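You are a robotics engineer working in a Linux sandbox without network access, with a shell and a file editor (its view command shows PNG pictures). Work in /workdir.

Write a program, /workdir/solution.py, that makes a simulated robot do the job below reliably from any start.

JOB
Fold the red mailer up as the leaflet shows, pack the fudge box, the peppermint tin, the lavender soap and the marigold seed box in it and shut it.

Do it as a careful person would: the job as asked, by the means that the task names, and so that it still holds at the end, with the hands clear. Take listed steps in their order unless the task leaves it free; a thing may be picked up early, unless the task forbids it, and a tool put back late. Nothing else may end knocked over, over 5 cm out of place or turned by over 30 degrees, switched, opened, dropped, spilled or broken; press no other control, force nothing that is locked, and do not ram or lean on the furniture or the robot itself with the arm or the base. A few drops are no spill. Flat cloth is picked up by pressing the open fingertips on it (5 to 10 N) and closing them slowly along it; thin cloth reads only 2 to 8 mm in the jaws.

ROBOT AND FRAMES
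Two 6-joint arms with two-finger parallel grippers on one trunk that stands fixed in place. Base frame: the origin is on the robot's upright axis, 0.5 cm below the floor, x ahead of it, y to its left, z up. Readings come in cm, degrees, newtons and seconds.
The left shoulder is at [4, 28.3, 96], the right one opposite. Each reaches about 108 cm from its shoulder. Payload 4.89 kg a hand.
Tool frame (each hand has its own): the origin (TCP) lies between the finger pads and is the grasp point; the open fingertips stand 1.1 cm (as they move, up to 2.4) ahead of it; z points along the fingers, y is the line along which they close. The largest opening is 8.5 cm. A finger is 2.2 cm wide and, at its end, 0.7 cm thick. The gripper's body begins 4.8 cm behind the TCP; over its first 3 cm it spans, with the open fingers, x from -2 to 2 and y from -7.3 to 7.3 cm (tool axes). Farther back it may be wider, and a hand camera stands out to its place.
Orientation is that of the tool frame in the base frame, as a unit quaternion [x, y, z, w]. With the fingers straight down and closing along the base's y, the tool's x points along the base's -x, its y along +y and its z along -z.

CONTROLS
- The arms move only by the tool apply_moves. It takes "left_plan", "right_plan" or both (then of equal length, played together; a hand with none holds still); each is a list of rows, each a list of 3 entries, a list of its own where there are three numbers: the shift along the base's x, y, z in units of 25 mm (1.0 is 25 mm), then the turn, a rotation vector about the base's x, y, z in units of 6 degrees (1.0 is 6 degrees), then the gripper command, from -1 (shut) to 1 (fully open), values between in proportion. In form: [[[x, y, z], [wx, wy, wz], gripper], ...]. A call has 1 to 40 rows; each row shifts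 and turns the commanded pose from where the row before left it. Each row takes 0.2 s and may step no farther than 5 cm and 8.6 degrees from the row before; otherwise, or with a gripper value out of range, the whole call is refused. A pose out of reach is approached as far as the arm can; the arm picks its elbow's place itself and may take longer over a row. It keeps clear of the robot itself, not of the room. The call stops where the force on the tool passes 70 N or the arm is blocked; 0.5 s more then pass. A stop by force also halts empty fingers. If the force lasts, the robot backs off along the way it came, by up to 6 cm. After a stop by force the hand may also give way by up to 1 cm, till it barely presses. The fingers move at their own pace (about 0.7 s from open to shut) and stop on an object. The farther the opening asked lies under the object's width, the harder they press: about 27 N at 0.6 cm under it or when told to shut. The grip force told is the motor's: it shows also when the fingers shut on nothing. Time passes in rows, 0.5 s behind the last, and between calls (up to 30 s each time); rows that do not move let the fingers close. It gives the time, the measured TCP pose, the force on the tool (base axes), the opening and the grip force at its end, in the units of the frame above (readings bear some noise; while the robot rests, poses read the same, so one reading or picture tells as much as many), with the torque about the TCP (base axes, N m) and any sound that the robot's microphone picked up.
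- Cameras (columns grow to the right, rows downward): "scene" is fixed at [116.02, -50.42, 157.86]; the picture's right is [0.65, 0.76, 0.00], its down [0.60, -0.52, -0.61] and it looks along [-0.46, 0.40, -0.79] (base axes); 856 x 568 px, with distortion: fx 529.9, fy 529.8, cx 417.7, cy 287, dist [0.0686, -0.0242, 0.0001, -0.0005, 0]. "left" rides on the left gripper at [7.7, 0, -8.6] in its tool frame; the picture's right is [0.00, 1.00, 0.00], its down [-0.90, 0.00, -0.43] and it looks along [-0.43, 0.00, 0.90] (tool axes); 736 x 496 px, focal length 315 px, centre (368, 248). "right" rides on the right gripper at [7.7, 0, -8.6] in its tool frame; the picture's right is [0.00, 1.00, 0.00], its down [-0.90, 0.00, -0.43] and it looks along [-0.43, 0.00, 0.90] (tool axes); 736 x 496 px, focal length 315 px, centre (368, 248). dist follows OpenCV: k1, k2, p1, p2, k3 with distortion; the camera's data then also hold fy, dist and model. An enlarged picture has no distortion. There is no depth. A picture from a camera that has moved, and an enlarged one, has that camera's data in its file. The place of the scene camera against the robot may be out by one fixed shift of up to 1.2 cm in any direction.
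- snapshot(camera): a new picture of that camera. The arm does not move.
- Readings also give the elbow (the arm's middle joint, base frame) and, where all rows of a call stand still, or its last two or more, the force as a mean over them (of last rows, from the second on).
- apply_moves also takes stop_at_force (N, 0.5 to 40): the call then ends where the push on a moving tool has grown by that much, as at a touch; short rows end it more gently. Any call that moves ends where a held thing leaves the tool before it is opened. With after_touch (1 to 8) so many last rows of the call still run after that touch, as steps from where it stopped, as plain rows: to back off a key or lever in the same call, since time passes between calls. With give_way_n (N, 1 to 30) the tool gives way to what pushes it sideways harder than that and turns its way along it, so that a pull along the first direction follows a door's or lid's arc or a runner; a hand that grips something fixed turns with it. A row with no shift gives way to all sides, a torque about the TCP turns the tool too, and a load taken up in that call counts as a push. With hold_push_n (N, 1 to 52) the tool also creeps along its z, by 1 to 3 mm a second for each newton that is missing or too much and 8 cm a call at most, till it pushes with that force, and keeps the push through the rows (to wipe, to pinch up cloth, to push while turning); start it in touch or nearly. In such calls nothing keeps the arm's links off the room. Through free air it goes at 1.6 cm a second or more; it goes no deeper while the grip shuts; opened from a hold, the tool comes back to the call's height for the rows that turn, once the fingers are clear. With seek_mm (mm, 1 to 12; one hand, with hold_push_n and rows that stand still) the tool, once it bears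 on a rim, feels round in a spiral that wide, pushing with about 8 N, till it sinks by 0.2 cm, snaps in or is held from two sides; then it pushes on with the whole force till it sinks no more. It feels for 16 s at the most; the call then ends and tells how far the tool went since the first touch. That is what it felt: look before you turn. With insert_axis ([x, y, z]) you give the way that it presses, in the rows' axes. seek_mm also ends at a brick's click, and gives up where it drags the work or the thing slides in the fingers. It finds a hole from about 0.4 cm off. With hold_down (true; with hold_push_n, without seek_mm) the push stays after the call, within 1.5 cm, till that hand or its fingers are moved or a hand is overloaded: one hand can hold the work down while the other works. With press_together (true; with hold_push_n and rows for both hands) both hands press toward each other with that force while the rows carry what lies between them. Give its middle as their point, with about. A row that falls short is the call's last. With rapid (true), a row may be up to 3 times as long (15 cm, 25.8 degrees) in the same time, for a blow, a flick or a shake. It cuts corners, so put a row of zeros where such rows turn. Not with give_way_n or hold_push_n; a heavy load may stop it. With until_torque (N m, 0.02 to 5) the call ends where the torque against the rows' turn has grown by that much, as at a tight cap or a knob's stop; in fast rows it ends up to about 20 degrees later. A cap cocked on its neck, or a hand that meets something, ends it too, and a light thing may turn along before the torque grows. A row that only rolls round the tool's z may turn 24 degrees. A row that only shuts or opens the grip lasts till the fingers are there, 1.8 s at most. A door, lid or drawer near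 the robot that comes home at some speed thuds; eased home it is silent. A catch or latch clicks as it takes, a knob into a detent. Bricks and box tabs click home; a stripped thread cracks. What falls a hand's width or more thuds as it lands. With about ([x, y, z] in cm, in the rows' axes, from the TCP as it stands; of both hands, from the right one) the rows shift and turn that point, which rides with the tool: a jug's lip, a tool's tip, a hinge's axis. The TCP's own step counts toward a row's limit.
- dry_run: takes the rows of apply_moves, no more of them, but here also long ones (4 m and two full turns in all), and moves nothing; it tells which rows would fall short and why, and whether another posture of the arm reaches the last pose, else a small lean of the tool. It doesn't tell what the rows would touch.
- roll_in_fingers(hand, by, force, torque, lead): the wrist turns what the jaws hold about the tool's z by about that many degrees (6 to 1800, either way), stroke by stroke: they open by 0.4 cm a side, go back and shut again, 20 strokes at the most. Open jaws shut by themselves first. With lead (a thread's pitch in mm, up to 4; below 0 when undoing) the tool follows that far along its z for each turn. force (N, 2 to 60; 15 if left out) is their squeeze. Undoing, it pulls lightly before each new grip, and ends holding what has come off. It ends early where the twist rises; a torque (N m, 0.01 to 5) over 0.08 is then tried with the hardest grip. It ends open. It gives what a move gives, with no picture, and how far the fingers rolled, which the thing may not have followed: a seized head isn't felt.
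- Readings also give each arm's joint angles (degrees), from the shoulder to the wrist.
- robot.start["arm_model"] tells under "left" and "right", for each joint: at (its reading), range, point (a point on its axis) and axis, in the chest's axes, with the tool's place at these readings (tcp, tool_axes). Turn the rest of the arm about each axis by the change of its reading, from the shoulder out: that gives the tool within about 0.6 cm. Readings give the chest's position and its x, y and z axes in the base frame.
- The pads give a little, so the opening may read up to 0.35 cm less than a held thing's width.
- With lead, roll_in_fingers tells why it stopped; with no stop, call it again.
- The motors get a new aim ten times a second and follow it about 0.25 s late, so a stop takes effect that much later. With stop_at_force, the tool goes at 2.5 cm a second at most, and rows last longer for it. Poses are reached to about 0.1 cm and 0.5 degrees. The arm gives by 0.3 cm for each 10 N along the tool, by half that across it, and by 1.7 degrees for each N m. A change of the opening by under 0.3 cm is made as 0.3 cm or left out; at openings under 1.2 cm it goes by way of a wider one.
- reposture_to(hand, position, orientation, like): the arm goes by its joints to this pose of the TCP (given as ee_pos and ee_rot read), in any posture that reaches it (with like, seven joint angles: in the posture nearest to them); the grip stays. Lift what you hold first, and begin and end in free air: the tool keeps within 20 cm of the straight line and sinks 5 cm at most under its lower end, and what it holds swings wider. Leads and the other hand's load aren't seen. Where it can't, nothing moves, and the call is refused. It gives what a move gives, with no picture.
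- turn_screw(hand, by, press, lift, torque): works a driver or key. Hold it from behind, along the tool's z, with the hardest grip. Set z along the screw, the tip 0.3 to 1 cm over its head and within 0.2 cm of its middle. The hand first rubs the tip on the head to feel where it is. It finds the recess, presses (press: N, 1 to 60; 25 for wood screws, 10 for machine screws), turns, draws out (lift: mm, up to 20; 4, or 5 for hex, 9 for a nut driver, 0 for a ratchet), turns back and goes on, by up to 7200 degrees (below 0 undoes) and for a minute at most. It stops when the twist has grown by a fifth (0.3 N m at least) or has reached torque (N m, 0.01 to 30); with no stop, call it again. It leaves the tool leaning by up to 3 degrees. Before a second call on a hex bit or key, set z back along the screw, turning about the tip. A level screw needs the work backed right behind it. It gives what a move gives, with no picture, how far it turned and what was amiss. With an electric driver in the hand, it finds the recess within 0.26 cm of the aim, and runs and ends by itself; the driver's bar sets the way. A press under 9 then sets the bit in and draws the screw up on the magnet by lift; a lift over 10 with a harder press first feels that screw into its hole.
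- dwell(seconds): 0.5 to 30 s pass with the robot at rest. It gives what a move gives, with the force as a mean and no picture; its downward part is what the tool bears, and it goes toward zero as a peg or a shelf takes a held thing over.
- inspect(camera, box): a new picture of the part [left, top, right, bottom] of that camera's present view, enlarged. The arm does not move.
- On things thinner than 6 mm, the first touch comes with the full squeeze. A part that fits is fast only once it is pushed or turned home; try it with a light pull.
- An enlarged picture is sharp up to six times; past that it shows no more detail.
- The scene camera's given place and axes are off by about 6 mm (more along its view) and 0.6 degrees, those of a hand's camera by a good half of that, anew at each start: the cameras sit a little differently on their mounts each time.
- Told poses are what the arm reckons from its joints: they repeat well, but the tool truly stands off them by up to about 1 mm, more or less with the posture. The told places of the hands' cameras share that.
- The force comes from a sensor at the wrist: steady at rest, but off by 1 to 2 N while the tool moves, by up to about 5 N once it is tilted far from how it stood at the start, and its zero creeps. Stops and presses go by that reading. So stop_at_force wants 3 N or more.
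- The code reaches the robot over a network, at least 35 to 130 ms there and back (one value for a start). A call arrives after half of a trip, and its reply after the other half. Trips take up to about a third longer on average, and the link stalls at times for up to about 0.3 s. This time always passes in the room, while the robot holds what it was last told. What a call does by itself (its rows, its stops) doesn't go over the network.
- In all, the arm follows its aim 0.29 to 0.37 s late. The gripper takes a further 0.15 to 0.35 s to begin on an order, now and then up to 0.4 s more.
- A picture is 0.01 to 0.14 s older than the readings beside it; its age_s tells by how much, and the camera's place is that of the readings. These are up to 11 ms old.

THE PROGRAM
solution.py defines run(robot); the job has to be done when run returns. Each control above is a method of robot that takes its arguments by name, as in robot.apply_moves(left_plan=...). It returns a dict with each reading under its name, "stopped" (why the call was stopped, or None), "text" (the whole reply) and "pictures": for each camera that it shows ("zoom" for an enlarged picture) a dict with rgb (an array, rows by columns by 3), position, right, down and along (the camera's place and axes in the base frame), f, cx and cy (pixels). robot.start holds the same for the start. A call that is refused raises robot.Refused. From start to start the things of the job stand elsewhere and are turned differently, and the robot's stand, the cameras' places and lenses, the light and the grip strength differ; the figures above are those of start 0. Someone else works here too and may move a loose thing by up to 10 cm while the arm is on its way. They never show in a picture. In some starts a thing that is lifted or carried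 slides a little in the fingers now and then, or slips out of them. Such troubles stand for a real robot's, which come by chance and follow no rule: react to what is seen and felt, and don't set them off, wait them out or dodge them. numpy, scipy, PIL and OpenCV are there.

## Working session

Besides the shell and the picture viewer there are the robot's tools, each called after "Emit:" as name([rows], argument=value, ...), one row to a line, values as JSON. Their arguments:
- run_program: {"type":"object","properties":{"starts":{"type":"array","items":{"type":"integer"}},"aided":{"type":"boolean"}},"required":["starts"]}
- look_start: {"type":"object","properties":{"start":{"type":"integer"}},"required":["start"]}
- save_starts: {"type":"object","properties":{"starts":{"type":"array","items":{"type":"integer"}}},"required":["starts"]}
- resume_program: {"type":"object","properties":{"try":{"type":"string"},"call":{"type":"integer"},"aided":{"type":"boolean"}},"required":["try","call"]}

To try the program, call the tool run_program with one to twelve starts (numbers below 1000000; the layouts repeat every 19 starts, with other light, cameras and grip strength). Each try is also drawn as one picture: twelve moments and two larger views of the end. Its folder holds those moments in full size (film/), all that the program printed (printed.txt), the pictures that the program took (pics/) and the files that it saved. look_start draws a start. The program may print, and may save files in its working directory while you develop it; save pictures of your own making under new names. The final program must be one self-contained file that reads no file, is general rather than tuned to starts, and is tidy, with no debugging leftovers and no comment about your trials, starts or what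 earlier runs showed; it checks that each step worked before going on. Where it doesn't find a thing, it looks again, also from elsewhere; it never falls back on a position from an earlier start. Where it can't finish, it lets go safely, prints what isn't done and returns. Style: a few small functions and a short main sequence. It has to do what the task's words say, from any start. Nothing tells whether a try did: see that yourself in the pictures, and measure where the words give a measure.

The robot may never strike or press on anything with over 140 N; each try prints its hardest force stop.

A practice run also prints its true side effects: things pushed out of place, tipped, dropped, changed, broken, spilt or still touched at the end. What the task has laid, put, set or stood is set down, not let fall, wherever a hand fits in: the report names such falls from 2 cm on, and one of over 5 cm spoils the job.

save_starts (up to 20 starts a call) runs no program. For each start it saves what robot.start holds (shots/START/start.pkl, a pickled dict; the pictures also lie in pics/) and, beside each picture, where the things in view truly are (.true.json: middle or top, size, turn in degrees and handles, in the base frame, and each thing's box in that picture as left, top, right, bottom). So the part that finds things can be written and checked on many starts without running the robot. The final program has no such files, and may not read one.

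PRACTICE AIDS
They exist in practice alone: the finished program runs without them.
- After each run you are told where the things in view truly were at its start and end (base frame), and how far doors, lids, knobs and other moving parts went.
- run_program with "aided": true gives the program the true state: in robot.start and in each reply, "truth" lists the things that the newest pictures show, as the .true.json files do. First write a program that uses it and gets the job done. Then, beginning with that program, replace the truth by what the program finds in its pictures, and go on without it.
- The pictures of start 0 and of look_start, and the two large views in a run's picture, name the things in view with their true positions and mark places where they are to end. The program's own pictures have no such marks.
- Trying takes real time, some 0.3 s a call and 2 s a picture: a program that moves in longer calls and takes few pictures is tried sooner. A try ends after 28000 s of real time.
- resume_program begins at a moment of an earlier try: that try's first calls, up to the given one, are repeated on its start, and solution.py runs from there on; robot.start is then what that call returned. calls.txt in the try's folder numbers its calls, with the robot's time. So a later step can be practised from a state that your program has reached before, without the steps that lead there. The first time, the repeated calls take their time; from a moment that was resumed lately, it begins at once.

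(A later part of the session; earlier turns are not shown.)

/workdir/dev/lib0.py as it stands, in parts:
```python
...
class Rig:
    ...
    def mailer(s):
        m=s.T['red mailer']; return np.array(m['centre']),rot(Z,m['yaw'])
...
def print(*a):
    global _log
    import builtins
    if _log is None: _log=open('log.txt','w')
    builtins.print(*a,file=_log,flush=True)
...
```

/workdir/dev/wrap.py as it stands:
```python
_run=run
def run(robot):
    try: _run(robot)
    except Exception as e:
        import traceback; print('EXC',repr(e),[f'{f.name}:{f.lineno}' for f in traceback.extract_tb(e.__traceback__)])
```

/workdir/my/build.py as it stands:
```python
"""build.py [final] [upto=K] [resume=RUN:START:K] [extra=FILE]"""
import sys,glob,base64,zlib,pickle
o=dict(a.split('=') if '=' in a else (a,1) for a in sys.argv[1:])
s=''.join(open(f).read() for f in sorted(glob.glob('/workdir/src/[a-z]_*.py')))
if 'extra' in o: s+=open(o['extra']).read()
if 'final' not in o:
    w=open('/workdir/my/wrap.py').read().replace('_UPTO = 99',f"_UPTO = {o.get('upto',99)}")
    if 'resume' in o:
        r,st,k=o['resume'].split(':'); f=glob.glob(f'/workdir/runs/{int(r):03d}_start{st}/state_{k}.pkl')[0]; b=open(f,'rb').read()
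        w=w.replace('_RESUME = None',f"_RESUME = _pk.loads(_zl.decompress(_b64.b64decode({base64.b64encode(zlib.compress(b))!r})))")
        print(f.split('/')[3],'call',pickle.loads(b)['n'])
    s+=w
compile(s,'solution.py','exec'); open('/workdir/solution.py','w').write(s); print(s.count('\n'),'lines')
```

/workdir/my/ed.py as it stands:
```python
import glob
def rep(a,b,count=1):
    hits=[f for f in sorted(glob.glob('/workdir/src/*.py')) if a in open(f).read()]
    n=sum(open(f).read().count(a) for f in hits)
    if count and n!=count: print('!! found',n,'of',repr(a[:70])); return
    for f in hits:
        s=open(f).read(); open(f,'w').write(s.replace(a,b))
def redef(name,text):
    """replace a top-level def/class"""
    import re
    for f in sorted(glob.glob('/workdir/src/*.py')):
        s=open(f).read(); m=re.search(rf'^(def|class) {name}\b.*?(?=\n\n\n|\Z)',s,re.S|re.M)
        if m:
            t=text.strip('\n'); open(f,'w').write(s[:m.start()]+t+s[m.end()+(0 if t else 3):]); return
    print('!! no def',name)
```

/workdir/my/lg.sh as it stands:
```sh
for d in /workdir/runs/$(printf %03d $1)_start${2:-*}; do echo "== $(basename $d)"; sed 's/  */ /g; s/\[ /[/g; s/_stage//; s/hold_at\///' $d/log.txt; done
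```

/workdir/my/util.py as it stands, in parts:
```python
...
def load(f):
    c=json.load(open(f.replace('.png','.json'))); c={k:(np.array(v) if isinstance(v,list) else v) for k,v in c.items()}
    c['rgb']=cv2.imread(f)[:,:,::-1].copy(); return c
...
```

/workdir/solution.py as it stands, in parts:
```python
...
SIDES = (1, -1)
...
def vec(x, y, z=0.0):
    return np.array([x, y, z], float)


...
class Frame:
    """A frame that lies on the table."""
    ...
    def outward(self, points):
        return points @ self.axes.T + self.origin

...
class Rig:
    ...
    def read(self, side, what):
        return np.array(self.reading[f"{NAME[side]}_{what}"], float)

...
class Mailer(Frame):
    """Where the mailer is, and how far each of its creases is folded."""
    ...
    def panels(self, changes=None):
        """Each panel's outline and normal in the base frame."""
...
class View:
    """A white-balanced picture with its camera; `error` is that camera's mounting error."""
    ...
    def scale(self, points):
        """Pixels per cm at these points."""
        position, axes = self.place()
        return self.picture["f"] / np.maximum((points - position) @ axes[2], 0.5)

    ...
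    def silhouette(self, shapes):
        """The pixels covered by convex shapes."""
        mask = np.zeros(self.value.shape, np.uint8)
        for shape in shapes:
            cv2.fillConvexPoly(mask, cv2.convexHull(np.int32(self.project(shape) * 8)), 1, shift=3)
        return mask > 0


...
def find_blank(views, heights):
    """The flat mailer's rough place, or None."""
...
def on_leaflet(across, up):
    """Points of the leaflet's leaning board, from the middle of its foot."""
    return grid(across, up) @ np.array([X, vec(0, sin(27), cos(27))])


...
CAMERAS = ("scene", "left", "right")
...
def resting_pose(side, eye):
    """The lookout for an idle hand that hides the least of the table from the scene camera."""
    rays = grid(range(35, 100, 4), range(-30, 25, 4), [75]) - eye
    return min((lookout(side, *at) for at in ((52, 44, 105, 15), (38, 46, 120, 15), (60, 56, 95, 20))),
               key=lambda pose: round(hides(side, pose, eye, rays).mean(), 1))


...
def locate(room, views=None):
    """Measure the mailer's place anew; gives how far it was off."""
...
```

```bash
cd /workdir && sh my/lg.sh 36 9; ls runs/036_start9/pics | grep true | head -3; cat runs/036_start9/pics/168_scene.json | head -c 1500
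```

```text
== 036_start9
#0 finding the things call 0 t=0
 loc 9 p6 feel_table 0.1 n663 e[-1 2 1] 0 
 sight p6 fudge True [79.4 3.5] 57 e[3. -1.] -3 ds[-0.3 -0.4 -0.2] tilt0
 sight p6 peppe True [75.5 -5.6] 177 e[-2. -3.] -3 ds[-0.5 -0.8 -0.2] tilt0
 sight p6 laven True [73.2 -66.3] 124 e[-2. -0.] 2 ds[-0.1 -0.4 -0.2] tilt0
 sight p6 marig True [71.3 -81.4] 8 e[2. -2.] 1 ds[-0.2 -0. 0.1] tilt0
#1 the front wall call 13 t=27
 place 22 [74.3 -6.2] -33
 place 22 [72.3 -24.2] -117
 place 48 [70.3 -18.2] -33
 place 22 [72.3 -24.2] -117
 sight p7 fudge True [79.5 3.9] 235 e[1. 3.] -1 ds[-0.1 0. -0.1] tilt0
 19 front/push_blank/clear_zone/move_aside/pick_up/squeeze heard: crack
 sight p8 peppe True [75.7 -5.3] 170 e[-1. 1.] 4 ds[-0.3 -0.4 -0.7] tilt0
 loc 42 p11 push_blank 0.1 n307 e[-2 2 1] 0 
 loc 48 p14 push_blank 0.4 n336 e[-2 2 1] 0 
 place 10 [72.3 -24.5] -118
 loc 62 p21 calibrate 0.2 n847 e[-3 2 1] 0 
 loc 67 p25 press 0.1 n599 e[0 0 1] 0 
 loc 73 p28 fold_front/get_under/pry 0.1 n413 e[0 0 1] 0 
 loc 91 p31 measure 1.2 n838 e[-1 0 1] 0 fw=86 lfe=-14 rfe=-14
 meas 91 p31 front:78 | 
#2 the back wall call 91 t=205
 place 114 [63.6 -17.1] -112
 place 32 [69.6 -17.1] -34
 place 32 [69.6 -17.1] -34
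 loc 95 p34 pinch 0.1 n536 e[-1 0 1] -0 
 loc 103 p37 crease_back/press 0.2 n376 e[-1 0 1] -0 fw=88
 loc 114 p40 crease_back/measure 0.2 n179 e[-1 -1 2] -0 tilt1 bw=30
 meas 114 p40 back:33 | 
 loc 118 p43 press 0.1 n218 e[-1 -1 2] 0 
 loc 126 p46 fold_back/get_under 0.2 n224 e[-2 0 1] -0 fw=86
 loc 138 p49 measure 0.1 n316 e[-1 0 1] -0 bw=92 fw=68 lbe=-70 rbe=-34
 meas 138 p49 back:93 | 
 loc 143 p52 measure 0.1 n397 e[-1 1 1] -0 
 meas 143 p52 back:93 front:48 | 
 loc 146 p55 measure 0.1 n369 e[-1 0 1] -0 
 meas 146 p55 back:93 front:48 | 
#2 the back wall call 146 t=298
 place 115 [65.2 -11.1] -118
 place 28 [69.2 -17.1] -34
 place 28 [69.2 -17.1] -34
 loc 150 p58 pinch 0.1 n269 e[-1 1 1] -0 lbe=-34
 loc 158 p61 press 0.2 n250 e[-1 -1 1] 1 bw=89 fw=88
 loc 166 p64 fold_back/get_under 0.0 n209 e[-2 -1 1] 0 fw=86
 loc 178 p67 measure 0.0 n304 e[-1 0 1] 0 bw=92 fw=80
 meas 178 p67 back:93 | 
 loc 183 p70 measure 0.1 n418 e[-1 0 1] 1 
 meas 183 p70 back:93 front:51 | 
 loc 186 p73 measure 0.0 n425 e[-1 0 1] 1 
 meas 186 p73 back:93 front:51 | 
#2 the back wall call 186 t=366
 place 115 [65. -11.4] -118
 place 29 [69. -17.4] -34
 place 29 [69. -17.4] -34
 loc 190 p76 pinch 0.1 n345 e[-2 1 1] 1 
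 loc 198 p79 press 0.2 n251 e[-1 -1 1] 0 bw=90 fw=88
 loc 206 p82 fold_back/get_under 0.1 n207 e[-1 0 1] 0 fw=86
 loc 218 p85 measure 0.1 n321 e[-1 0 1] 0 bw=92 fw=80
 meas 218 p85 back:93 | 
 loc 223 p88 measure 0.1 n418 e[-1 1 1] 1 
 meas 223 p88 back:93 front:51 | 
 loc 226 p91 measure 0.0 n421 e[-1 1 1] 1 
 meas 226 p91 back:93 front:51 | 
#2 the back wall call 226 t=433
 place 116 [64.7 -9.6] -118
 place 32 [68.7 -17.6] -34
 place 32 [68.7 -17.6] -34
 loc 230 p94 pinch 0.1 n344 e[-2 1 1] 1 
 loc 238 p97 press 0.3 n245 e[-1 -1 1] -0 bw=89 fw=88
 loc 246 p100 fold_back/get_under 0.1 n200 e[-1 -1 1] -0 fw=86
 loc 258 p103 measure 0.0 n289 e[-1 -1 1] -0 bw=92 fw=79
 meas 258 p103 back:93 | 
 loc 263 p106 measure 0.1 n414 e[-1 0 1] -0 
 meas 263 p106 back:93 front:51 | 
PRINT Stopped because a fold did not stay. Not done: the back wall, the left ears, the right ears, raising the right side, raising the left side, locking the right side, locking the left side, the right lid wing, the left lid wing, the tuck flap, packing the fudge box, packing the peppermint tin, packing the lavender soap, packing the marigold seed box, shutting the lid.
END 263 t=500 bw=92 fw=79 lbe=-34 lfe=-14 rbe=-34 rfe=-14
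{"position": [35.92, -111.04, 138.55], "right": [0.8852, -0.4652, 0.0], "down": [-0.2769, -0.5268, -0.8036], "along": [0.3738, 0.7113, -0.5952], "f": 600.9, "cx": 417.7, "cy": 287.0, "fy": 600.9, "dist": [0.0686, -0.0242, 0.0001, -0.0005, 0], "model": "radial", "age_s": 0.063}
```

```bash
cd /workdir && cat my/mont.py; python3 my/mont.py /tmp/m.png 2 1 runs/036_start9/pics/142_scene.png runs/036_start9/pics/143_left.png runs/036_start9/pics/144_right.png; for s in 1 2 3 5 10 14 55; do sh my/lg.sh 36 $s | grep -E "==|meas |END" | cut -c1-150; done
```

```text
import sys
from PIL import Image
out=sys.argv[1]; nc=int(sys.argv[2]); sc=float(sys.argv[3])
ims=[Image.open(f).convert('RGB') for f in sys.argv[4:]]
ims=[im.resize((int(im.width*sc),int(im.height*sc)),Image.LANCZOS) for im in ims]
w=max(i.width for i in ims);h=max(i.height for i in ims)
W=Image.new('RGB',(w*nc,h*((len(ims)+nc-1)//nc)))
for k,im in enumerate(ims): W.paste(im,((k%nc)*w,(k//nc)*h))
W.save(out)
== 036_start1
 meas 67 p29 front:48 | 
 meas 70 p32 front:45 | 
 meas 93 p41 front:45 | 
 meas 96 p44 front:45 | 
 meas 119 p53 front:45 | 
 meas 122 p56 front:45 | 
 meas 145 p65 front:45 | 
END 145 t=265 fw=91 lfe=-52 rfe=-30
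== 036_start2
 meas 79 p30 front:48 | 
 meas 82 p33 front:48 | 
 meas 105 p42 front:48 | 
 meas 108 p45 front:48 | 
 meas 131 p54 front:48 | 
 meas 134 p57 front:48 | 
 meas 157 p66 front:48 | 
END 157 t=307 fw=91 lfe=-54 rfe=-32
== 036_start3
 meas 62 p25 front:45 | 
 meas 65 p28 front:42 | 
 meas 88 p37 front:45 | 
 meas 91 p40 front:45 | 
 meas 114 p49 front:42 | 
 meas 117 p52 front:42 | 
 meas 140 p61 front:42 | 
END 140 t=264 fw=91 lfe=-55 rfe=-31
== 036_start5
 meas 55 p23 front:51 | 
 meas 58 p26 front:51 | 
 meas 81 p35 front:51 | 
 meas 84 p38 front:51 | 
 meas 107 p47 front:51 | 
 meas 110 p50 front:51 | 
 meas 133 p59 front:51 | 
END 133 t=261 fw=91 lfe=-59 rfe=-35
== 036_start10
 meas 90 p31 front:63 | 
 meas 93 p34 front:63 | 
 meas 116 p43 front:60 | 
 meas 119 p46 front:60 | 
 meas 142 p55 front:63 | 
 meas 145 p58 front:63 | 
 meas 168 p67 front:57 | 
END 168 t=328 fw=91 lfe=-57 rfe=-33
== 036_start14
 meas 90 p31 front:45 | 
 meas 93 p34 front:45 | 
 meas 116 p43 front:45 | 
 meas 119 p46 front:45 | 
 meas 142 p55 front:45 | 
 meas 145 p58 front:45 | 
 meas 168 p67 front:45 | 
END 168 t=326 fw=92 lfe=-58 rfe=-34
== 036_start55
 meas 55 p23 front:48 | 
 meas 58 p26 front:48 | 
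 meas 81 p35 front:48 | 
 meas 84 p38 front:48 | 
 meas 107 p47 front:48 | 
 meas 110 p50 front:48 | 
 meas 133 p59 front:48 | 
END 133 t=243 fw=91 lfe=-30 rfe=-54
```

View /tmp/m.png

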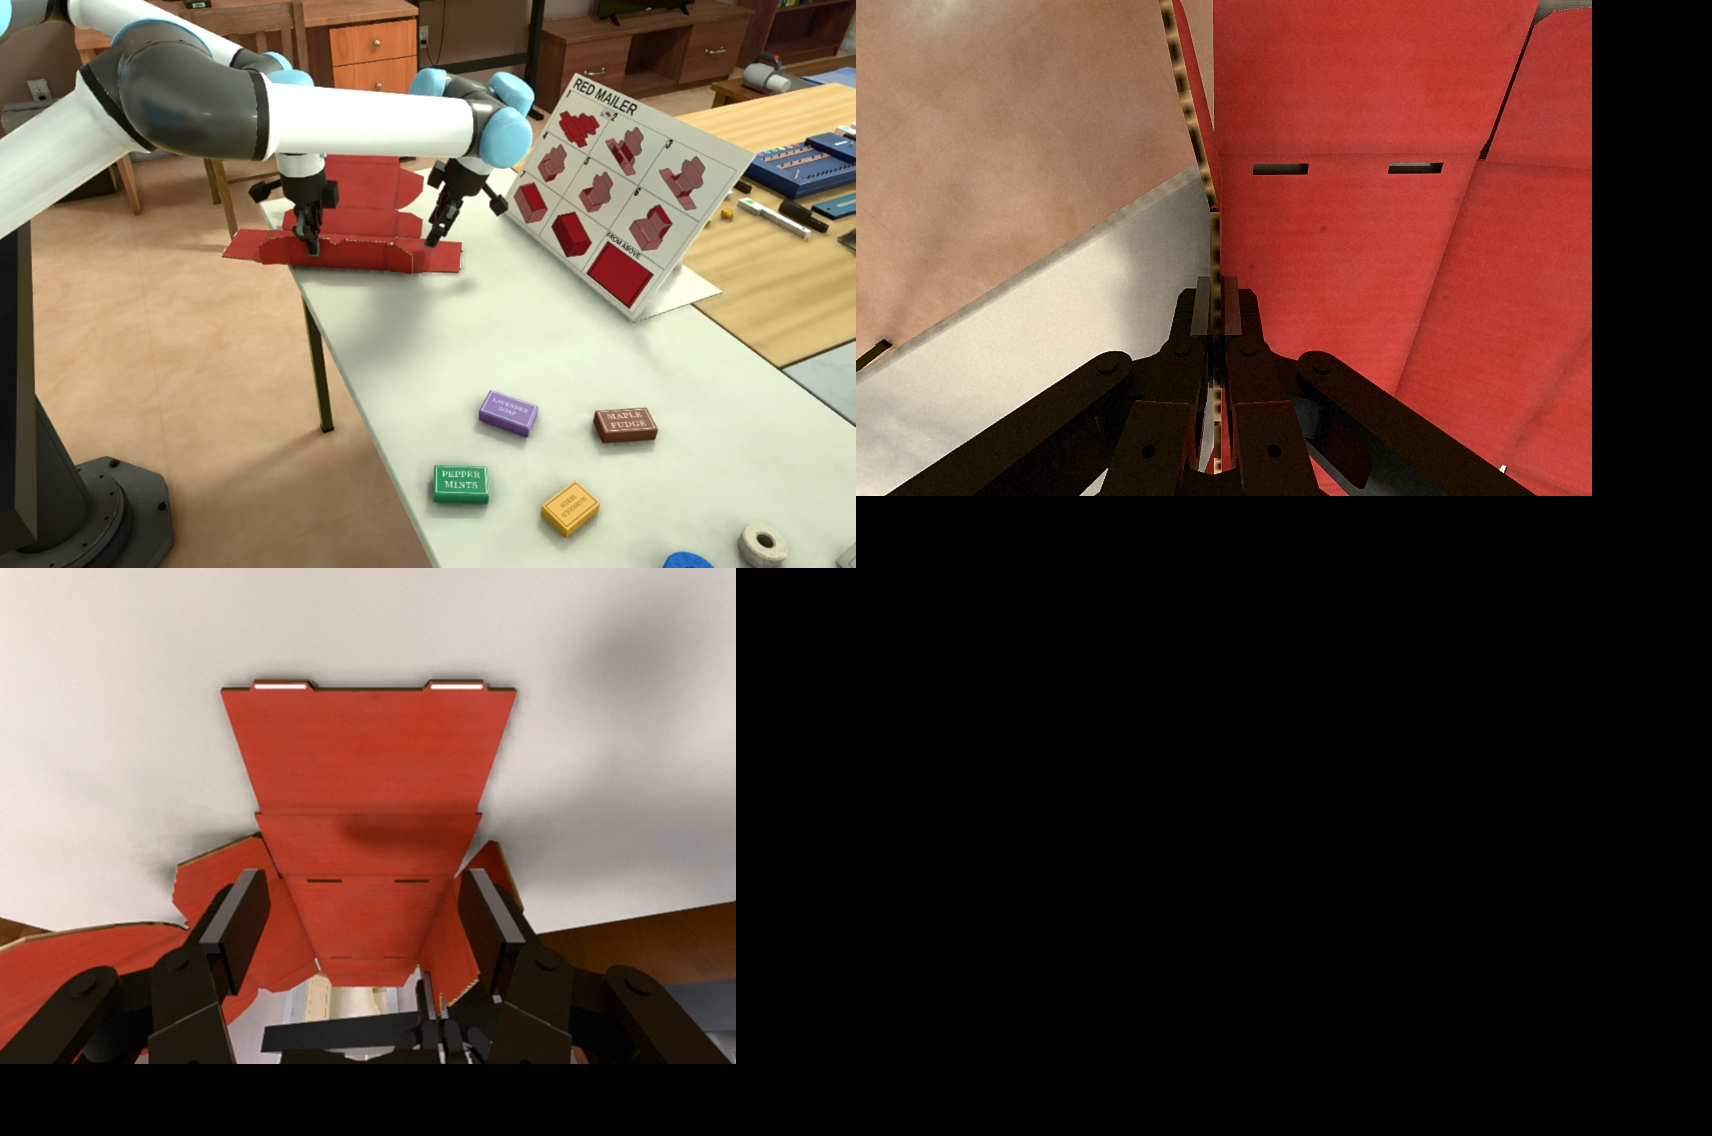

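```bash
cd /workdir && F=""; for s in 9 1 10 55; do F="$F $(ls runs/036_start$s/pics/*.png | tail -3)"; done; python3 my/mont.py /tmp/m.png 3 0.62 $F
```

```text
(no output)
```

View /tmp/m.png

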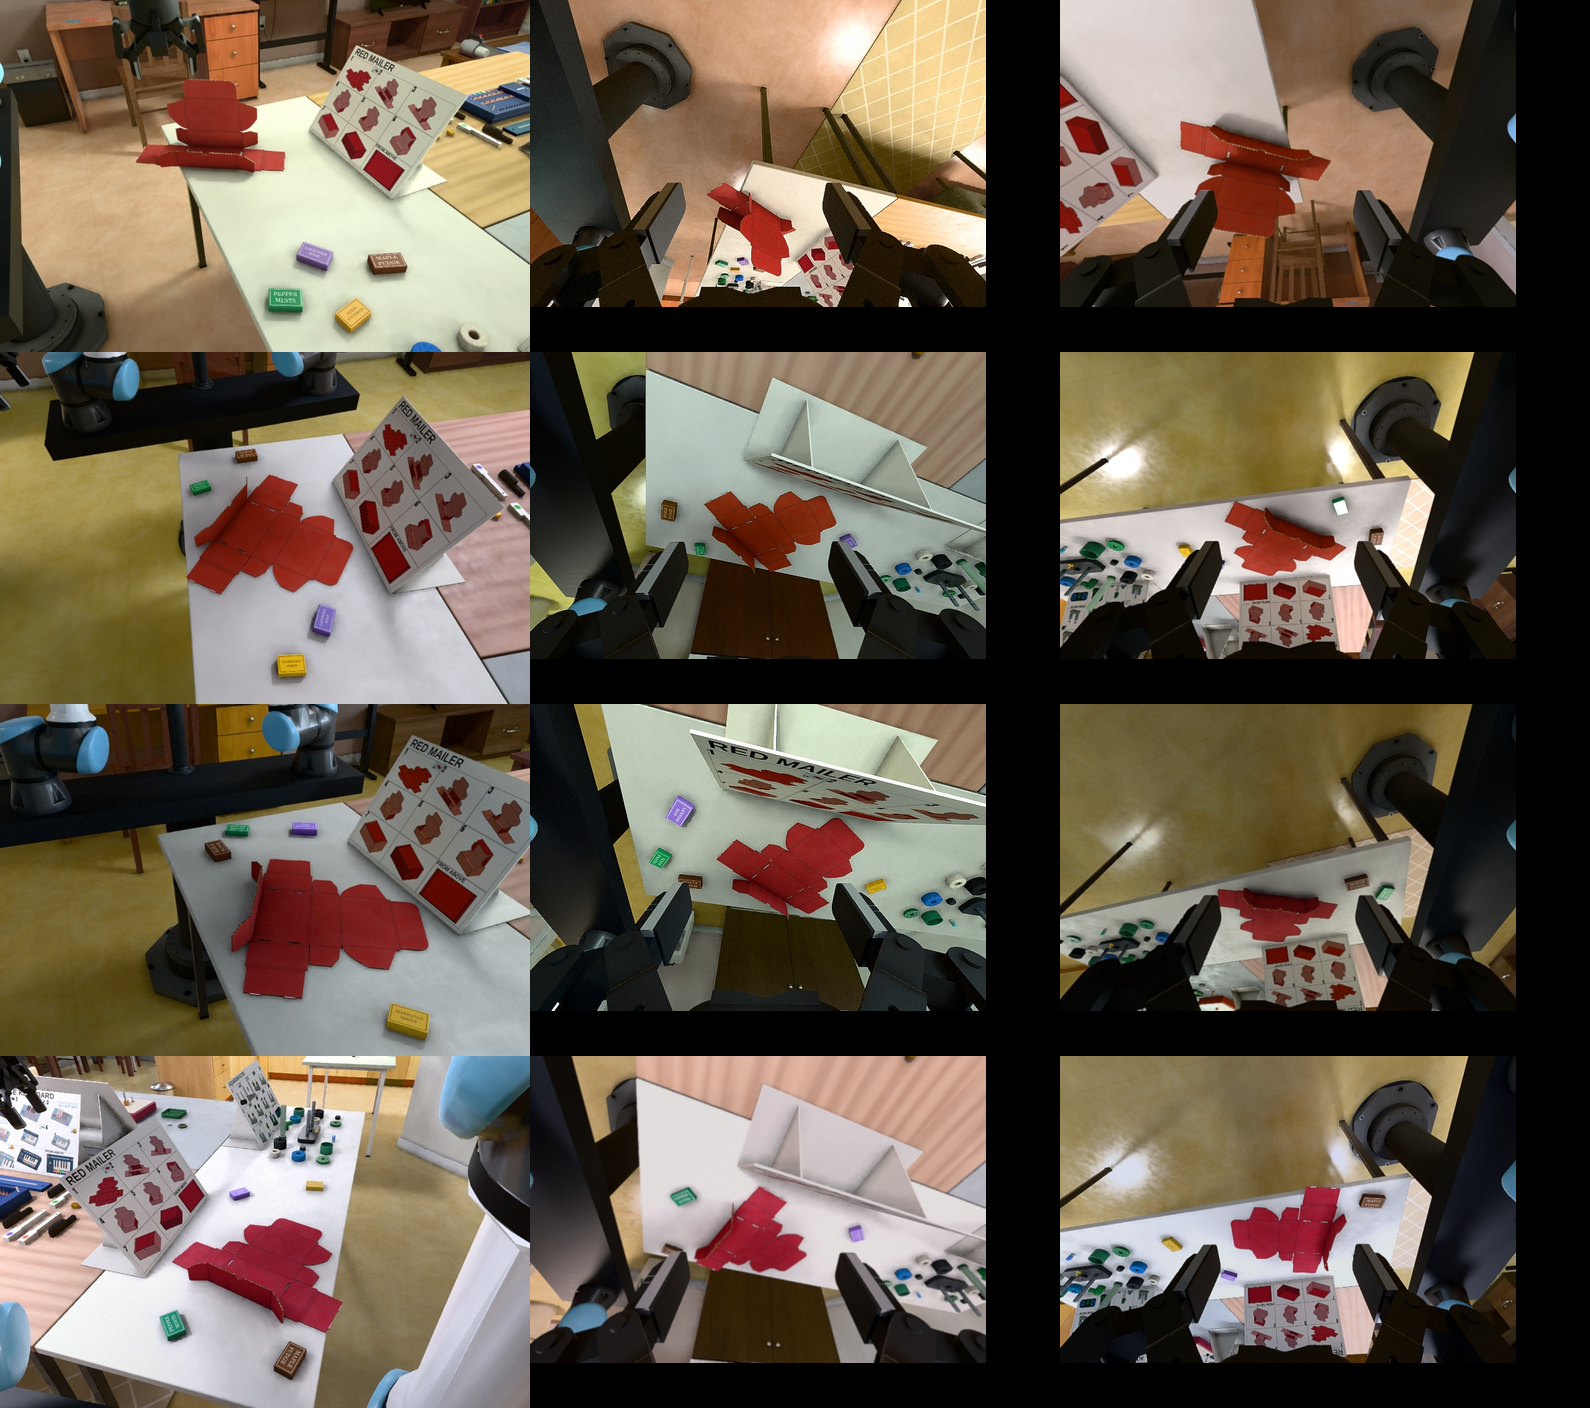

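```bash
cd /workdir && for s in 1 2 3 5 10 14 55; do sh my/lg.sh 36 $s | grep -E "==|fe=" | cut -c1-150 | head -6; done; grep -n "fold_front" runs/036_start1/trace.txt | head -24 | cut -c1-230 | sed 's/  */ /g'
```

```text
== 036_start1
 loc 67 p29 measure 0.3 n764 e[1 -1 1] 0 fw=89 lfe=-58 rfe=-30
 loc 93 p41 measure 0.3 n778 e[1 -2 1] 1 lfe=-54
END 145 t=265 fw=91 lfe=-52 rfe=-30
== 036_start2
 loc 79 p30 measure 0.2 n679 e[2 0 -1] -0 fw=90 lfe=-61 rfe=-32
 loc 105 p42 measure 0.1 n700 e[2 1 -1] -0 lfe=-55
END 157 t=307 fw=91 lfe=-54 rfe=-32
== 036_start3
 loc 62 p25 measure 0.2 n760 e[0 0 0] -0 fw=89 lfe=-61 rfe=-31
 loc 88 p37 measure 0.1 n752 e[0 0 0] -0 lfe=-55
END 140 t=264 fw=91 lfe=-55 rfe=-31
== 036_start5
 loc 55 p23 measure 0.1 n779 e[0 1 1] -0 fw=91 lfe=-66 rfe=-35
 loc 81 p35 measure 0.1 n778 e[0 1 1] -0 lfe=-57
 loc 133 p59 measure 0.1 n778 e[1 1 1] -0 lfe=-59
END 133 t=261 fw=91 lfe=-59 rfe=-35
== 036_start10
 loc 90 p31 measure 0.2 n783 e[1 0 0] -0 fw=90 lfe=-64 rfe=-33
 loc 116 p43 measure 0.0 n783 e[1 0 0] -0 lfe=-56
END 168 t=328 fw=91 lfe=-57 rfe=-33
== 036_start14
 loc 90 p31 measure 0.2 n794 e[-1 1 1] -1 fw=90 lfe=-64 rfe=-34
 loc 116 p43 measure 0.0 n796 e[-2 1 1] -1 lfe=-58
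END 168 t=326 fw=92 lfe=-58 rfe=-34
== 036_start55
 loc 55 p23 measure 0.3 n797 e[0 -1 0] 0 fw=90 lfe=-30 rfe=-59
 loc 62 p29 press 0.1 n437 e[0 0 0] 0 rfe=-30
 loc 81 p35 measure 0.1 n795 e[0 -1 0] 0 rfe=-53
END 133 t=243 fw=91 lfe=-30 rfe=-54
23:46 front_stage/fold_front/get_under/pry/approach/travel l[3.8 3.5 2.4] F[-2 -1 25] w6.16 g7 r[ 3.7 -14.3 8.5] F[0 0 0] w1.29 e[1 0 1] 0 
24:50 front_stage/fold_front/get_under/pry l[3.6 3.5 2.4] F[-3 -1 25] w6.16 g7 r[ 3.7 -14.2 3.5] F[0 0 0] w1.29 e[0 0 1] 0 
25:51 front_stage/fold_front/get_under/pry l[3.6 3.5 2.4] F[-2 -1 24] w6.16 g7 r[ 3.7 -14. 2.5] F[-1 0 4] w1.29 e[0 0 1] 0 
26:52 front_stage/fold_front/get_under/pry l[3.6 3.7 2.4] F[-2 5 23] w6.16 g7 r[ 3.7 -13. 2.5] F[ 1 -10 5] w1.29 e[1 2 1] 0 
27:53 front_stage/fold_front/get_under/pry l[3.6 3.8 2.4] F[-2 6 22] w6.16 g8 r[ 3.2 -13. 2.7] F[ 1 -8 0] w1.29 e[0 3 1] 0 fw=5
28:54 front_stage/fold_front/get_under/pry l[3.7 3.9 2.4] F[-2 9 22] w6.2 g8 r[ 3.5 -13. 3.4] F[ 1 -9 -3] w1.33 e[1 4 1] 0 fw=20
29:55 front_stage/fold_front/get_under/pry l[3.7 3.9 2.4] F[-1 8 22] w6.2 g8 r[ 3.5 -11.5 5.5] F[ 0 -5 -1] w1.29 e[1 4 1] 0 fw=44
30:56 front_stage/fold_front l[3.7 3.8 2.4] F[-1 7 22] w6.2 g8 r[ 3.4 -4. 5.2] F[ 0 -4 2] w1.33 e[1 4 1] 0 fw=137 lfe=-4 rfe=-4
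31:57 front_stage/fold_front/bear l[3.7 3.9 2.4] F[ 0 7 21] w6.2 g9 r[ 3.5 -3.4 4.6] F[ 0 -10 9] w1.29 e[1 4 1] 0 fw=146 lfe=-23 rfe=-23
32:58 front_stage/fold_front/bear l[3.7 3.9 2.4] F[ 0 8 21] w6.2 g8 r[ 3.5 -3.2 4.3] F[ -3 -10 13] w1.33 g1 e[1 4 1] 0 fw=150 lfe=-37 rfe=-37
33:59 front_stage/fold_front/bear l[3.6 3.9 2.4] F[ 0 8 21] w6.2 g8 r[ 3.5 -3.1 4. ] F[-3 -4 11] w1.33 g1 e[1 4 1] 0 fw=154 lfe=-54 rfe=-54
34:60 front_stage/fold_front/bear/wait/wait l[3.7 3.9 2.4] F[ 0 8 21] w6.2 g9 r[ 3.5 -3.1 4. ] F[-3 -4 10] w1.33 g1 e[1 4 1] 0 lfe=-58 rfe=-58
35:61 front_stage/fold_front l[3.7 3.7 2.4] F[ 0 4 22] w6.2 g8 r[ 3.5 -13.2 11.5] F[ 0 1 -1] w1.29 e[1 3 1] 0 fw=89 rfe=-30
42:77 front_stage/fold_front/get_under/approach/travel l[3.7 3.5 2.4] F[-3 -2 22] w6.12 g6 r[ 3.4 -15.2 4.7] F[-1 2 -1] w1.29 e[1 0 1] 0 
43:81 front_stage/fold_front/get_under l[3.5 3.4 2.4] F[-2 -1 22] w6.12 g5 r[ 3.4 -11.6 5.4] F[-1 2 -1] w1.29 e[0 0 1] 0 lfe=-30
44:82 front_stage/fold_front l[3.5 3.4 2.4] F[-2 -1 22] w6.12 g6 r[ 3.4 -4. 5. ] F[0 0 0] w1.29 e[0 0 1] 0 fw=141
45:83 front_stage/fold_front/bear l[3.6 3.5 2.4] F[-1 2 21] w6.12 g7 r[ 3.3 -3.5 4.4] F[ 0 -4 6] w1.29 e[0 1 1] 0 fw=150 lfe=-42 rfe=-42
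46:84 front_stage/fold_front/bear l[3.6 3.5 2.4] F[-1 2 21] w6.12 g6 r[ 3.4 -3.4 4.2] F[-3 -2 6] w1.33 g1 e[0 1 1] 0 fw=153 lfe=-52 rfe=-52
47:85 front_stage/fold_front/bear l[3.6 3.5 2.4] F[-1 2 21] w6.12 g6 r[ 3.6 -3.4 4.1] F[-3 0 6] w1.33 g1 e[0 0 1] 0 
48:86 front_stage/fold_front/bear/wait/wait l[3.6 3.5 2.4] F[-1 2 20] w6.12 g6 r[ 3.6 -3.4 4.1] F[-3 0 6] w1.33 e[0 0 1] 0 
49:87 front_stage/fold_front l[3.6 3.5 2.4] F[-2 2 21] w6.12 g6 r[ 3.4 -13.4 11.4] F[ 0 1 -2] w1.29 e[0 0 1] 0 fw=91 rfe=-30
56:103 front_stage/fold_front/get_under/approach/travel l[3.7 3.6 2.3] F[-1 0 18] w6.16 g5 r[ 3.4 -15.1 4.6] F[ 0 2 -1] w1.33 e[3 0 1] 1 
57:107 front_stage/fold_front/get_under l[3.3 3.6 2.3] F[-2 1 18] w6.16 g5 r[ 3.4 -11.6 5.3] F[ 0 1 -1] w1.33 e[0 0 1] 0 lfe=-30
58:108 front_stage/fold_front l[3.3 3.6 2.3] F[-1 0 18] w6.16 g5 r[ 3.4 -4. 5. ] F[0 0 0] w1.33 e[0 0 1] 0 fw=142
```

```bash
cd /workdir && cat > /tmp/e1.py <<'EOF'
import sys; sys.path.insert(0,'/workdir/my')
from ed import *
redef('fold_angle','''
def fold_angle(views, mailer, name, leaflet):
    """Of the angles at which the mailer's outline fits the red in the pictures, the one closest to the expected."""
    angles = np.arange(-60 if "ear" in name[0] else 0, 115, 3)
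    match = np.zeros(len(angles))
    for view in views:
        shapes = [view.silhouette(outline for outline, _ in mailer.panels({name: angle}).values()) for angle in angles]
        shown = np.any(shapes, 0) & (view.red_share > 0.2) & (view.value > 0.1)
        if shown.sum() > 100:
            red = shown & (view.red_share > 0.55 * np.median(view.red_share[shown]))
            votes = np.where(red, 1, -1 * ((view.value > 0.25) & ~view.robot))
            votes[view.silhouette([leaflet.outward(on_leaflet([-22, 22], [0, 31]))])] = 0
            pixel_area = max(view.scale(mailer.panels()[name][0].mean(0)), 1) ** -2
            match += [votes[shape].sum() * pixel_area for shape in shapes]
    likely = angles[match >= match.max() - 3]
    return likely[abs(likely - mailer.angles[name]).argmin()]
''')
EOF
python3 /tmp/e1.py; python3 my/build.py final; cp solution.py /tmp/sol.py
cat > my/tm.py <<'EOF'
import sys,glob,pickle,re,time; sys.path[:0]=['/tmp','/workdir/my']
from sol import *; from util import load
for s in (9,1,2,3,5,10,14,55):
    d=f'/workdir/runs/036_start{s}'; st=pickle.load(open(sorted(glob.glob(d+'/state_*.pkl'))[-1],'rb'))
    fs=sorted(glob.glob(d+'/pics/*.png'))[-3:]
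    eye=load(fs[0])['position']; aim={k:resting_pose(k,eye) for k in SIDES}
    views=[View(c,load(f),st['errors'][c],aim) for c,f in zip(CAMERAS,fs)]
    x,y,yaw=map(float,re.findall(r'place \S+ \[\s*(\S+)\s+(\S+)\s*\] (\S+)',open(d+'/log.txt').read())[-1])
    m=Mailer(vec(x,y,st['mailer']['origin'][2]),yaw); leaf=Frame(**st['leaflet'])
    if s!=9:
        f=find_blank(views,m.origin[2:]); m.origin,m.yaw=f.origin,f.yaw
    m.angles={'front':90,('front ear',1):-33,('front ear',-1):-33}
    if s==9: m.angles.update({'back':90,('back ear',1):-33,('back ear',-1):-33})
    class R: mailer=m
    locate(R,views); t=time.time()
    out=[fold_angle(views,m,n,leaf) for n in m.angles]
    keep=dict(m.angles); far=[]
    for n in keep:
        for a in (-60,114):
            m.angles=dict(keep); m.angles[n]=a; far.append(int(fold_angle(views,m,n,leaf)))
    m.angles={k:(v if isinstance(k,str) else 0) for k,v in keep.items()}
    print(s,[int(a) for a in out],far,'noears',fold_angle(views,m,'front',leaf),round(time.time()-t,1))
EOF
python3 my/tm.py
```

```text
1718 lines
9 [90, -21, -24, 93, -33, -33] [84, 105, -21, 114, -24, -9, 93, 93, -42, -27, -42, -33] noears 84 3.2
1 [96, -33, -33] [96, 96, -36, -21, -36, -24] noears 93 1.6
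2 [96, -33, -33] [96, 99, -33, -24, -33, -15] noears 93 1.6
3 [99, -33, -33] [99, 102, -33, -21, -36, -24] noears 99 1.6
5 [93, -33, -33] [93, 93, -39, -27, -39, -30] noears 90 1.8
10 [93, -33, -33] [93, 96, -36, -27, -36, -27] noears 93 1.7
14 [90, -33, -33] [84, 90, -39, -27, -36, -21] noears 90 1.6
55 [93, -33, -30] [93, 96, -33, -24, -30, -18] noears 90 1.6
```

```bash
cd /workdir && cat /tmp/x.py; for d in 034_start3 035_start3 035_start22; do echo == $d; grep -v "^  loc\|place" runs/$d/log.txt | cut -c1-170 | tail -32; done; grep -E "squeeze|pick_up |set_down " runs/036_start{9,14,10,2,1}/trace.txt | sed 's/  */ /g; s/runs.036_//; s/.trace.txt//; s/front_stage.*move_aside.//' | awk '{o=$1" "$2; for(i=3;i<=NF;i++) if ($i ~ /^(w|g)[0-9]/ && $i!="w8.53") o=o" "$i; print o}' | paste - - - - | cut -c1-220
```

```text
def exp(room, name):
    for _ in range(3):
        _, side, pose = best_grasp(room, room.goods[name], False)
        rest(room, -side)
        room.hand(side, room.goods[name]).travel(pose.backed(5).raised(5).opened(0))
        room.rig.wait(1)
        _log('shut', room.rig.read(side, 'grasp_force'))
        room.hand(side, room.goods[name]).go(pose.backed(5).raised(5).opened(OPEN))
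        sight(room, room.look(NAME[side]), name)
        good = room.goods[name]
        _, best_side, pose = best_grasp(room, good, False)
        hand = room.hand(side, good)
        hand.travel(pose.raised(4).opened(OPEN))
        hand.go(pose.opened(OPEN), step=1)
        W = _P.T[name]['size'][1]
        out = []
        for u in (-.7, .35, -.7, .35, -.7, -.35, 0, .35, -.7, .45, -.7, .3, -.7, -.35, -.05, .26, -.7, -.4, -.1, .21, -.7, .05):
            hand.go(pose.opened(W - u))
            if u > -.3:
                o = f"{u}:{hand.measured.w}/{room.rig.read(side, 'grasp_force')}"
                room.rig.wait(2)
                out.append(o + f">{hand.measured.w}/{room.rig.read(side, 'grasp_force')}")
        _log(name, W, *out)
        hand.go(pose.opened(OPEN)); hand.go(pose.opened(OPEN).raised(8))
        if float(out[0].split('/')[-1]) > 3: break
STAGES[1:] = [('e', exp, 'fudge box')]
== 034_start3
#0 finding the things call 0 t=0
  sight p6 fudge True [34.2 -7.8] 125 e[0. 3.] 1 ds[-0.3  0.  -0.1] tilt0
  sight p6 peppe True [49.5 14.4] 64 e[2. 4.] -2 ds[ 0.  -0.  -0.3] tilt0
  sight p6 laven True [ 89.7 -14.6] 102 e[-2.  5.] -1 ds[-0.1 -0.5 -0.1] tilt0
  sight p6 marig True [102.2   3.5] 165 e[4. 8.] -4 ds[ 0.  -0.2 -0.3] tilt0
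#1 e call 12 t=22
  sight p7 fudge True [34.  -8.3] 126 e[ 3. -1.] -0 ds[-0.1  0.  -0.1] tilt0
   34 exp heard: crack
fudge box [6.5, 3.9, 2.0] 4.22:4.24/0.1 4.12:4.12/0.0 4.02:4.04/0.0 3.92:3.92/0.1 3.82:3.88/3.1 3.72:3.76/40.4 3.62:3.69/3.3 3.52:3.56/45.4 3.42:3.52/7.0 3.32:3.52/12.7 3
#2 e call 48 t=79
  sight p8 peppe True [49.1 14.7] 242 e[-2.  0.] -0 ds[-0.5 -0.   0. ] tilt0
peppermint tin [6.7, 4.3, 1.9] 4.57:4.64/0.1 4.47:4.52/0.0 4.37:4.44/0.0 4.27:4.32/0.2 4.17:4.32/3.9 4.07:4.32/13.2 3.97:4.32/22.2 3.87:4.32/30.0 3.77:4.32/38.9
END 73 t=116 
== 035_start3
#0 finding the things call 0 t=0
  sight p6 fudge True [34.2 -7.8] 305 e[-0. -3.] 1 ds[-0.3  0.  -0.1] tilt0
  sight p6 peppe True [49.4 14.6] 62 e[1. 3.] -0 ds[-0.1 -0.1 -0.1] tilt0
  sight p6 laven True [ 89.7 -14.6] 282 e[ 2. -5.] -1 ds[-0.2 -0.5 -0.1] tilt0
  sight p6 marig True [102.    3.3] 166 e[3. 6.] -5 ds[-0.2 -0.4 -0.1] tilt0
#1 e call 12 t=22
shut 63.6
  sight p7 fudge True [34.  -8.3] 306 e[-3.  0.] -0 ds[ 0.   0.  -0.1] tilt0
fudge box 3.9 0.35:3.84/16.8>3.84/16.7 0.35:3.84/16.2>3.84/16.2 0:3.96/0.0>3.96/0.2 0.35:3.84/15.5>3.84/16.1 0.45:3.8/22.5>3.8/22.4 0.3:3.84/12.7>3.84/12.5 -0.05:3.96/0.0
END 55 t=110 
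== 035_start22
#0 finding the things call 0 t=0
  sight p6 fudge True [33.9 -7.7] 125 e[-3.  1.] 1 ds[-0.2 -0.1 -0.1] tilt0
  sight p6 peppe True [49.1 14.9] 63 e[-0. -2.] -1 ds[-0.1 -0.6  0. ] tilt0
  sight p6 laven True [ 89.7 -14.6] 101 e[-2.  5.] -0 ds[-0.1 -0.6 -0.2] tilt0
  sight p6 marig True [101.    2.9] 162 e[-6. -1.] -1 ds[-0.   0.   0.1] tilt0
#1 e call 12 t=22
shut 23.5
  sight p7 fudge True [34.  -8.2] 306 e[-2. -0.] 0 ds[-0.1 -0.  -0.1] tilt0
fudge box 3.9 0.35:3.81/5.5>3.81/5.6 0.35:3.81/6.1>3.81/5.9 0:3.92/1.1>3.92/1.2 0.35:3.81/7.2>3.81/7.1 0.45:3.81/8.6>3.81/7.9 0.3:3.84/4.6>3.84/4.7 -0.05:4.0/0.0>4.0/0.1 
END 55 t=111 
start9:17 pick_up w6.85	start9:18 pick_up/squeeze w4.03 g7	start9:19 pick_up/squeeze w3.69 g10	start9:20 pick_up w3.69 g9
start9:22 set_down w3.69 g9	start9:23 set_down w4.71	start9:24 set_down w4.71	start9:25 set_down w4.71
start9:29 pick_up w6.51	start9:30 pick_up/squeeze w4.31 g42	start9:31 pick_up w4.31 g42	start9:33 set_down w4.31 g42
start9:34 set_down w5.27	start9:35 set_down w5.27	start9:36 set_down w5.27	start14:17 pick_up w8.51 w6.8
start14:18 pick_up/squeeze w8.51 w4.16 g13	start14:19 pick_up w8.51 w4.16 g13	start14:21 set_down w8.51 w4.16 g13	start14:22 set_down w8.51 w5.17
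start14:23 set_down w8.51 w5.17	start14:24 set_down w8.51 w5.17	start14:28 pick_up w8.51 w6.52	start14:29 pick_up/squeeze w8.51 w4.03 g16
start14:30 pick_up w8.51 w4.03 g16	start14:32 set_down w8.51 w4.03 g16	start14:33 set_down w8.51 w5.04	start14:34 set_down w8.51 w5.04
start14:35 set_down w8.51 w5.04	start10:17 pick_up w8.51 w6.72	start10:18 pick_up/squeeze w8.51 w4.2 g35	start10:19 pick_up w8.51 w4.2 g35
start10:21 set_down w8.51 w4.2 g35	start10:22 set_down w8.51 w5.21	start10:23 set_down w8.51 w5.21	start10:24 set_down w8.51 w5.21
start10:28 pick_up w8.51 w6.72	start10:29 pick_up/squeeze w8.51 w4.45 g53	start10:30 pick_up w8.51 w4.45 g52	start10:32 set_down w8.51 w4.45 g52
start10:33 set_down w8.51 w5.43	start10:34 set_down w8.51 w5.43	start10:35 set_down w8.51 w5.43	start2:17 pick_up w8.52 w6.72
start2:18 pick_up/squeeze w8.52 w4.4 g77	start2:19 pick_up w8.52 w4.4 g78	start2:21 set_down w8.52 w4.4 g78	start2:22 set_down w8.52 w5.36
start2:23 set_down w8.52 w5.36	start2:24 set_down w8.52 w5.36		
```

```bash
cd /workdir && grep -h "^fudge\|^pepp" runs/034_start3/log.txt runs/035_start*/log.txt; sed -n '/^def exp/,/^STAGES/p' runs/034_start3/solution.py | tail -18; sed -n 17,36p runs/034_start3/calls.txt | cut -c1-200;  grep -n "" runs/036_start9/trace.txt | sed -n 9,14p | cut -c1-200; sed -n 19,30p runs/036_start9/calls.txt | cut -c1-200
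```

```text
fudge box [6.5, 3.9, 2.0] 4.22:4.24/0.1 4.12:4.12/0.0 4.02:4.04/0.0 3.92:3.92/0.1 3.82:3.88/3.1 3.72:3.76/40.4 3.62:3.69/3.3 3.52:3.56/45.4 3.42:3.52/7.0 3.32:3.52/12.7 3.22:3.48/14.0 3.12:3.48/22.4 3.02:3.44/29.1 2.92:3.44/36.9
peppermint tin [6.7, 4.3, 1.9] 4.57:4.64/0.1 4.47:4.52/0.0 4.37:4.44/0.0 4.27:4.32/0.2 4.17:4.32/3.9 4.07:4.32/13.2 3.97:4.32/22.2 3.87:4.32/30.0 3.77:4.32/38.9
fudge box 3.9 0.35:3.81/5.5>3.81/5.6 0.35:3.81/6.1>3.81/5.9 0:3.92/1.1>3.92/1.2 0.35:3.81/7.2>3.81/7.1 0.45:3.81/8.6>3.81/7.9 0.3:3.84/4.6>3.84/4.7 -0.05:4.0/0.0>4.0/0.1 0.26:3.84/3.3>3.84/2.9 -0.1:4.0/0.1>4.0/0.0 0.21:3.84/3.8>3.84/3.1 0.05:3.87/1.3>3.87/1.6
fudge box 3.9 0.35:3.84/16.8>3.84/16.7 0.35:3.84/16.2>3.84/16.2 0:3.96/0.0>3.96/0.2 0.35:3.84/15.5>3.84/16.1 0.45:3.8/22.5>3.8/22.4 0.3:3.84/12.7>3.84/12.5 -0.05:3.96/0.0>3.96/0.0 0.26:3.84/9.3>3.84/10.0 -0.1:4.0/0.1>4.0/0.0 0.21:3.84/9.0>3.84/8.7 0.05:3.92/0.1>3.92/0.1
        sight(room, room.look(NAME[side]), name)
        good = room.goods[name]
        _, best_side, pose = best_grasp(room, good, False)
        hand = room.hand(side, good)
        hand.travel(pose.raised(4).opened(OPEN))
        hand.go(pose.opened(OPEN), step=1)
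        hand.go(pose.opened(pose.w + 1))
        out = []
        for k in range(14):
            w = round(pose.w + 0.3 - 0.1 * k, 2)
            hand.go(pose.opened(w))
            out.append((w, hand.measured.w, float(room.rig.read(side, 'grasp_force'))))
            if out[-1][2] > 8 and name != 'fudge box' and len([o for o in out if o[2] > 8]) > 3: break
            hand.go(pose.opened(pose.w + 0.8))
        _log(name, _P.T[name]['size'], *[f'{a}:{b}/{c}' for a, b, c in out])
        hand.go(pose.opened(OPEN)); hand.go(pose.opened(OPEN).raised(8))
        if out[-1][2] > 3: break
STAGES[1:] = [('e', exp, 'fudge box'), ('e', exp, 'peppermint tin')]
17 39.0 s apply_moves
18 40.3 s apply_moves
19 41.8 s apply_moves
20 43.1 s apply_moves
21 44.3 s apply_moves
22 45.6 s apply_moves
23 46.9 s apply_moves
24 48.1 s apply_moves
25 49.2 s apply_moves
26 50.3 s apply_moves
27 51.5 s apply_moves
28 52.8 s apply_moves
29 53.9 s apply_moves
30 55.0 s apply_moves
31 56.2 s apply_moves
32 57.5 s apply_moves
33 58.8 s apply_moves
34 60.1 s apply_moves
35 61.3 s apply_moves
36 62.6 s apply_moves
9:16 front_stage/push_blank/clear_zone/move_aside/pick_up/travel l[-60.2 -61.7  39.6] F[ 0  0 -2] w8.53 r[-41.1 -16.7   6.9] F[0 1 0] w8.53 e[-1  2  1] 0 
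10:17 front_stage/push_blank/clear_zone/move_aside/pick_up l[-60.2 -61.7  39.6] F[ 0  0 -2] w8.53 r[-41.1 -16.7   3. ] F[0 1 1] w6.85 e[-1  2  1] 0 
11:18 front_stage/push_blank/clear_zone/move_aside/pick_up/squeeze l[-60.2 -61.7  39.6] F[ 0  1 -2] w8.53 r[-41.1 -16.7   3. ] F[-1  0  1] w4.03 g7 e[-1  2  1] 0 
12:19 front_stage/push_blank/clear_zone/move_aside/pick_up/squeeze l[-60.2 -61.7  39.6] F[ 0  0 -2] w8.53 r[-41.1 -16.7   3. ] F[-1  0  2] w3.69 g10 e[-1  2  1] 0 
13:20 front_stage/push_blank/clear_zone/move_aside/pick_up l[-60.2 -61.7  39.6] F[ 0  0 -2] w8.53 r[-41.1 -16.7   4.4] F[ 0  0 -1] w3.69 g9 e[-1  2  1] 0 
14:21 front_stage/push_blank/clear_zone/move_aside/set_down/travel l[-60.2 -61.7  39.6] F[ 0  0 -2] w8.53 r[20.7 31.5  4.5] F[0 0 0] w3.69 g10 e[-1  2  1] 0 
19 46.4 s apply_moves
20 47.6 s apply_moves
21 55.4 s apply_moves
22 57.5 s apply_moves
23 58.9 s apply_moves
24 60.1 s apply_moves
25 61.0 s apply_moves
26 67.2 s apply_moves
27 67.3 s snapshot
28 69.7 s apply_moves
29 72.0 s apply_moves
30 74.1 s apply_moves
```

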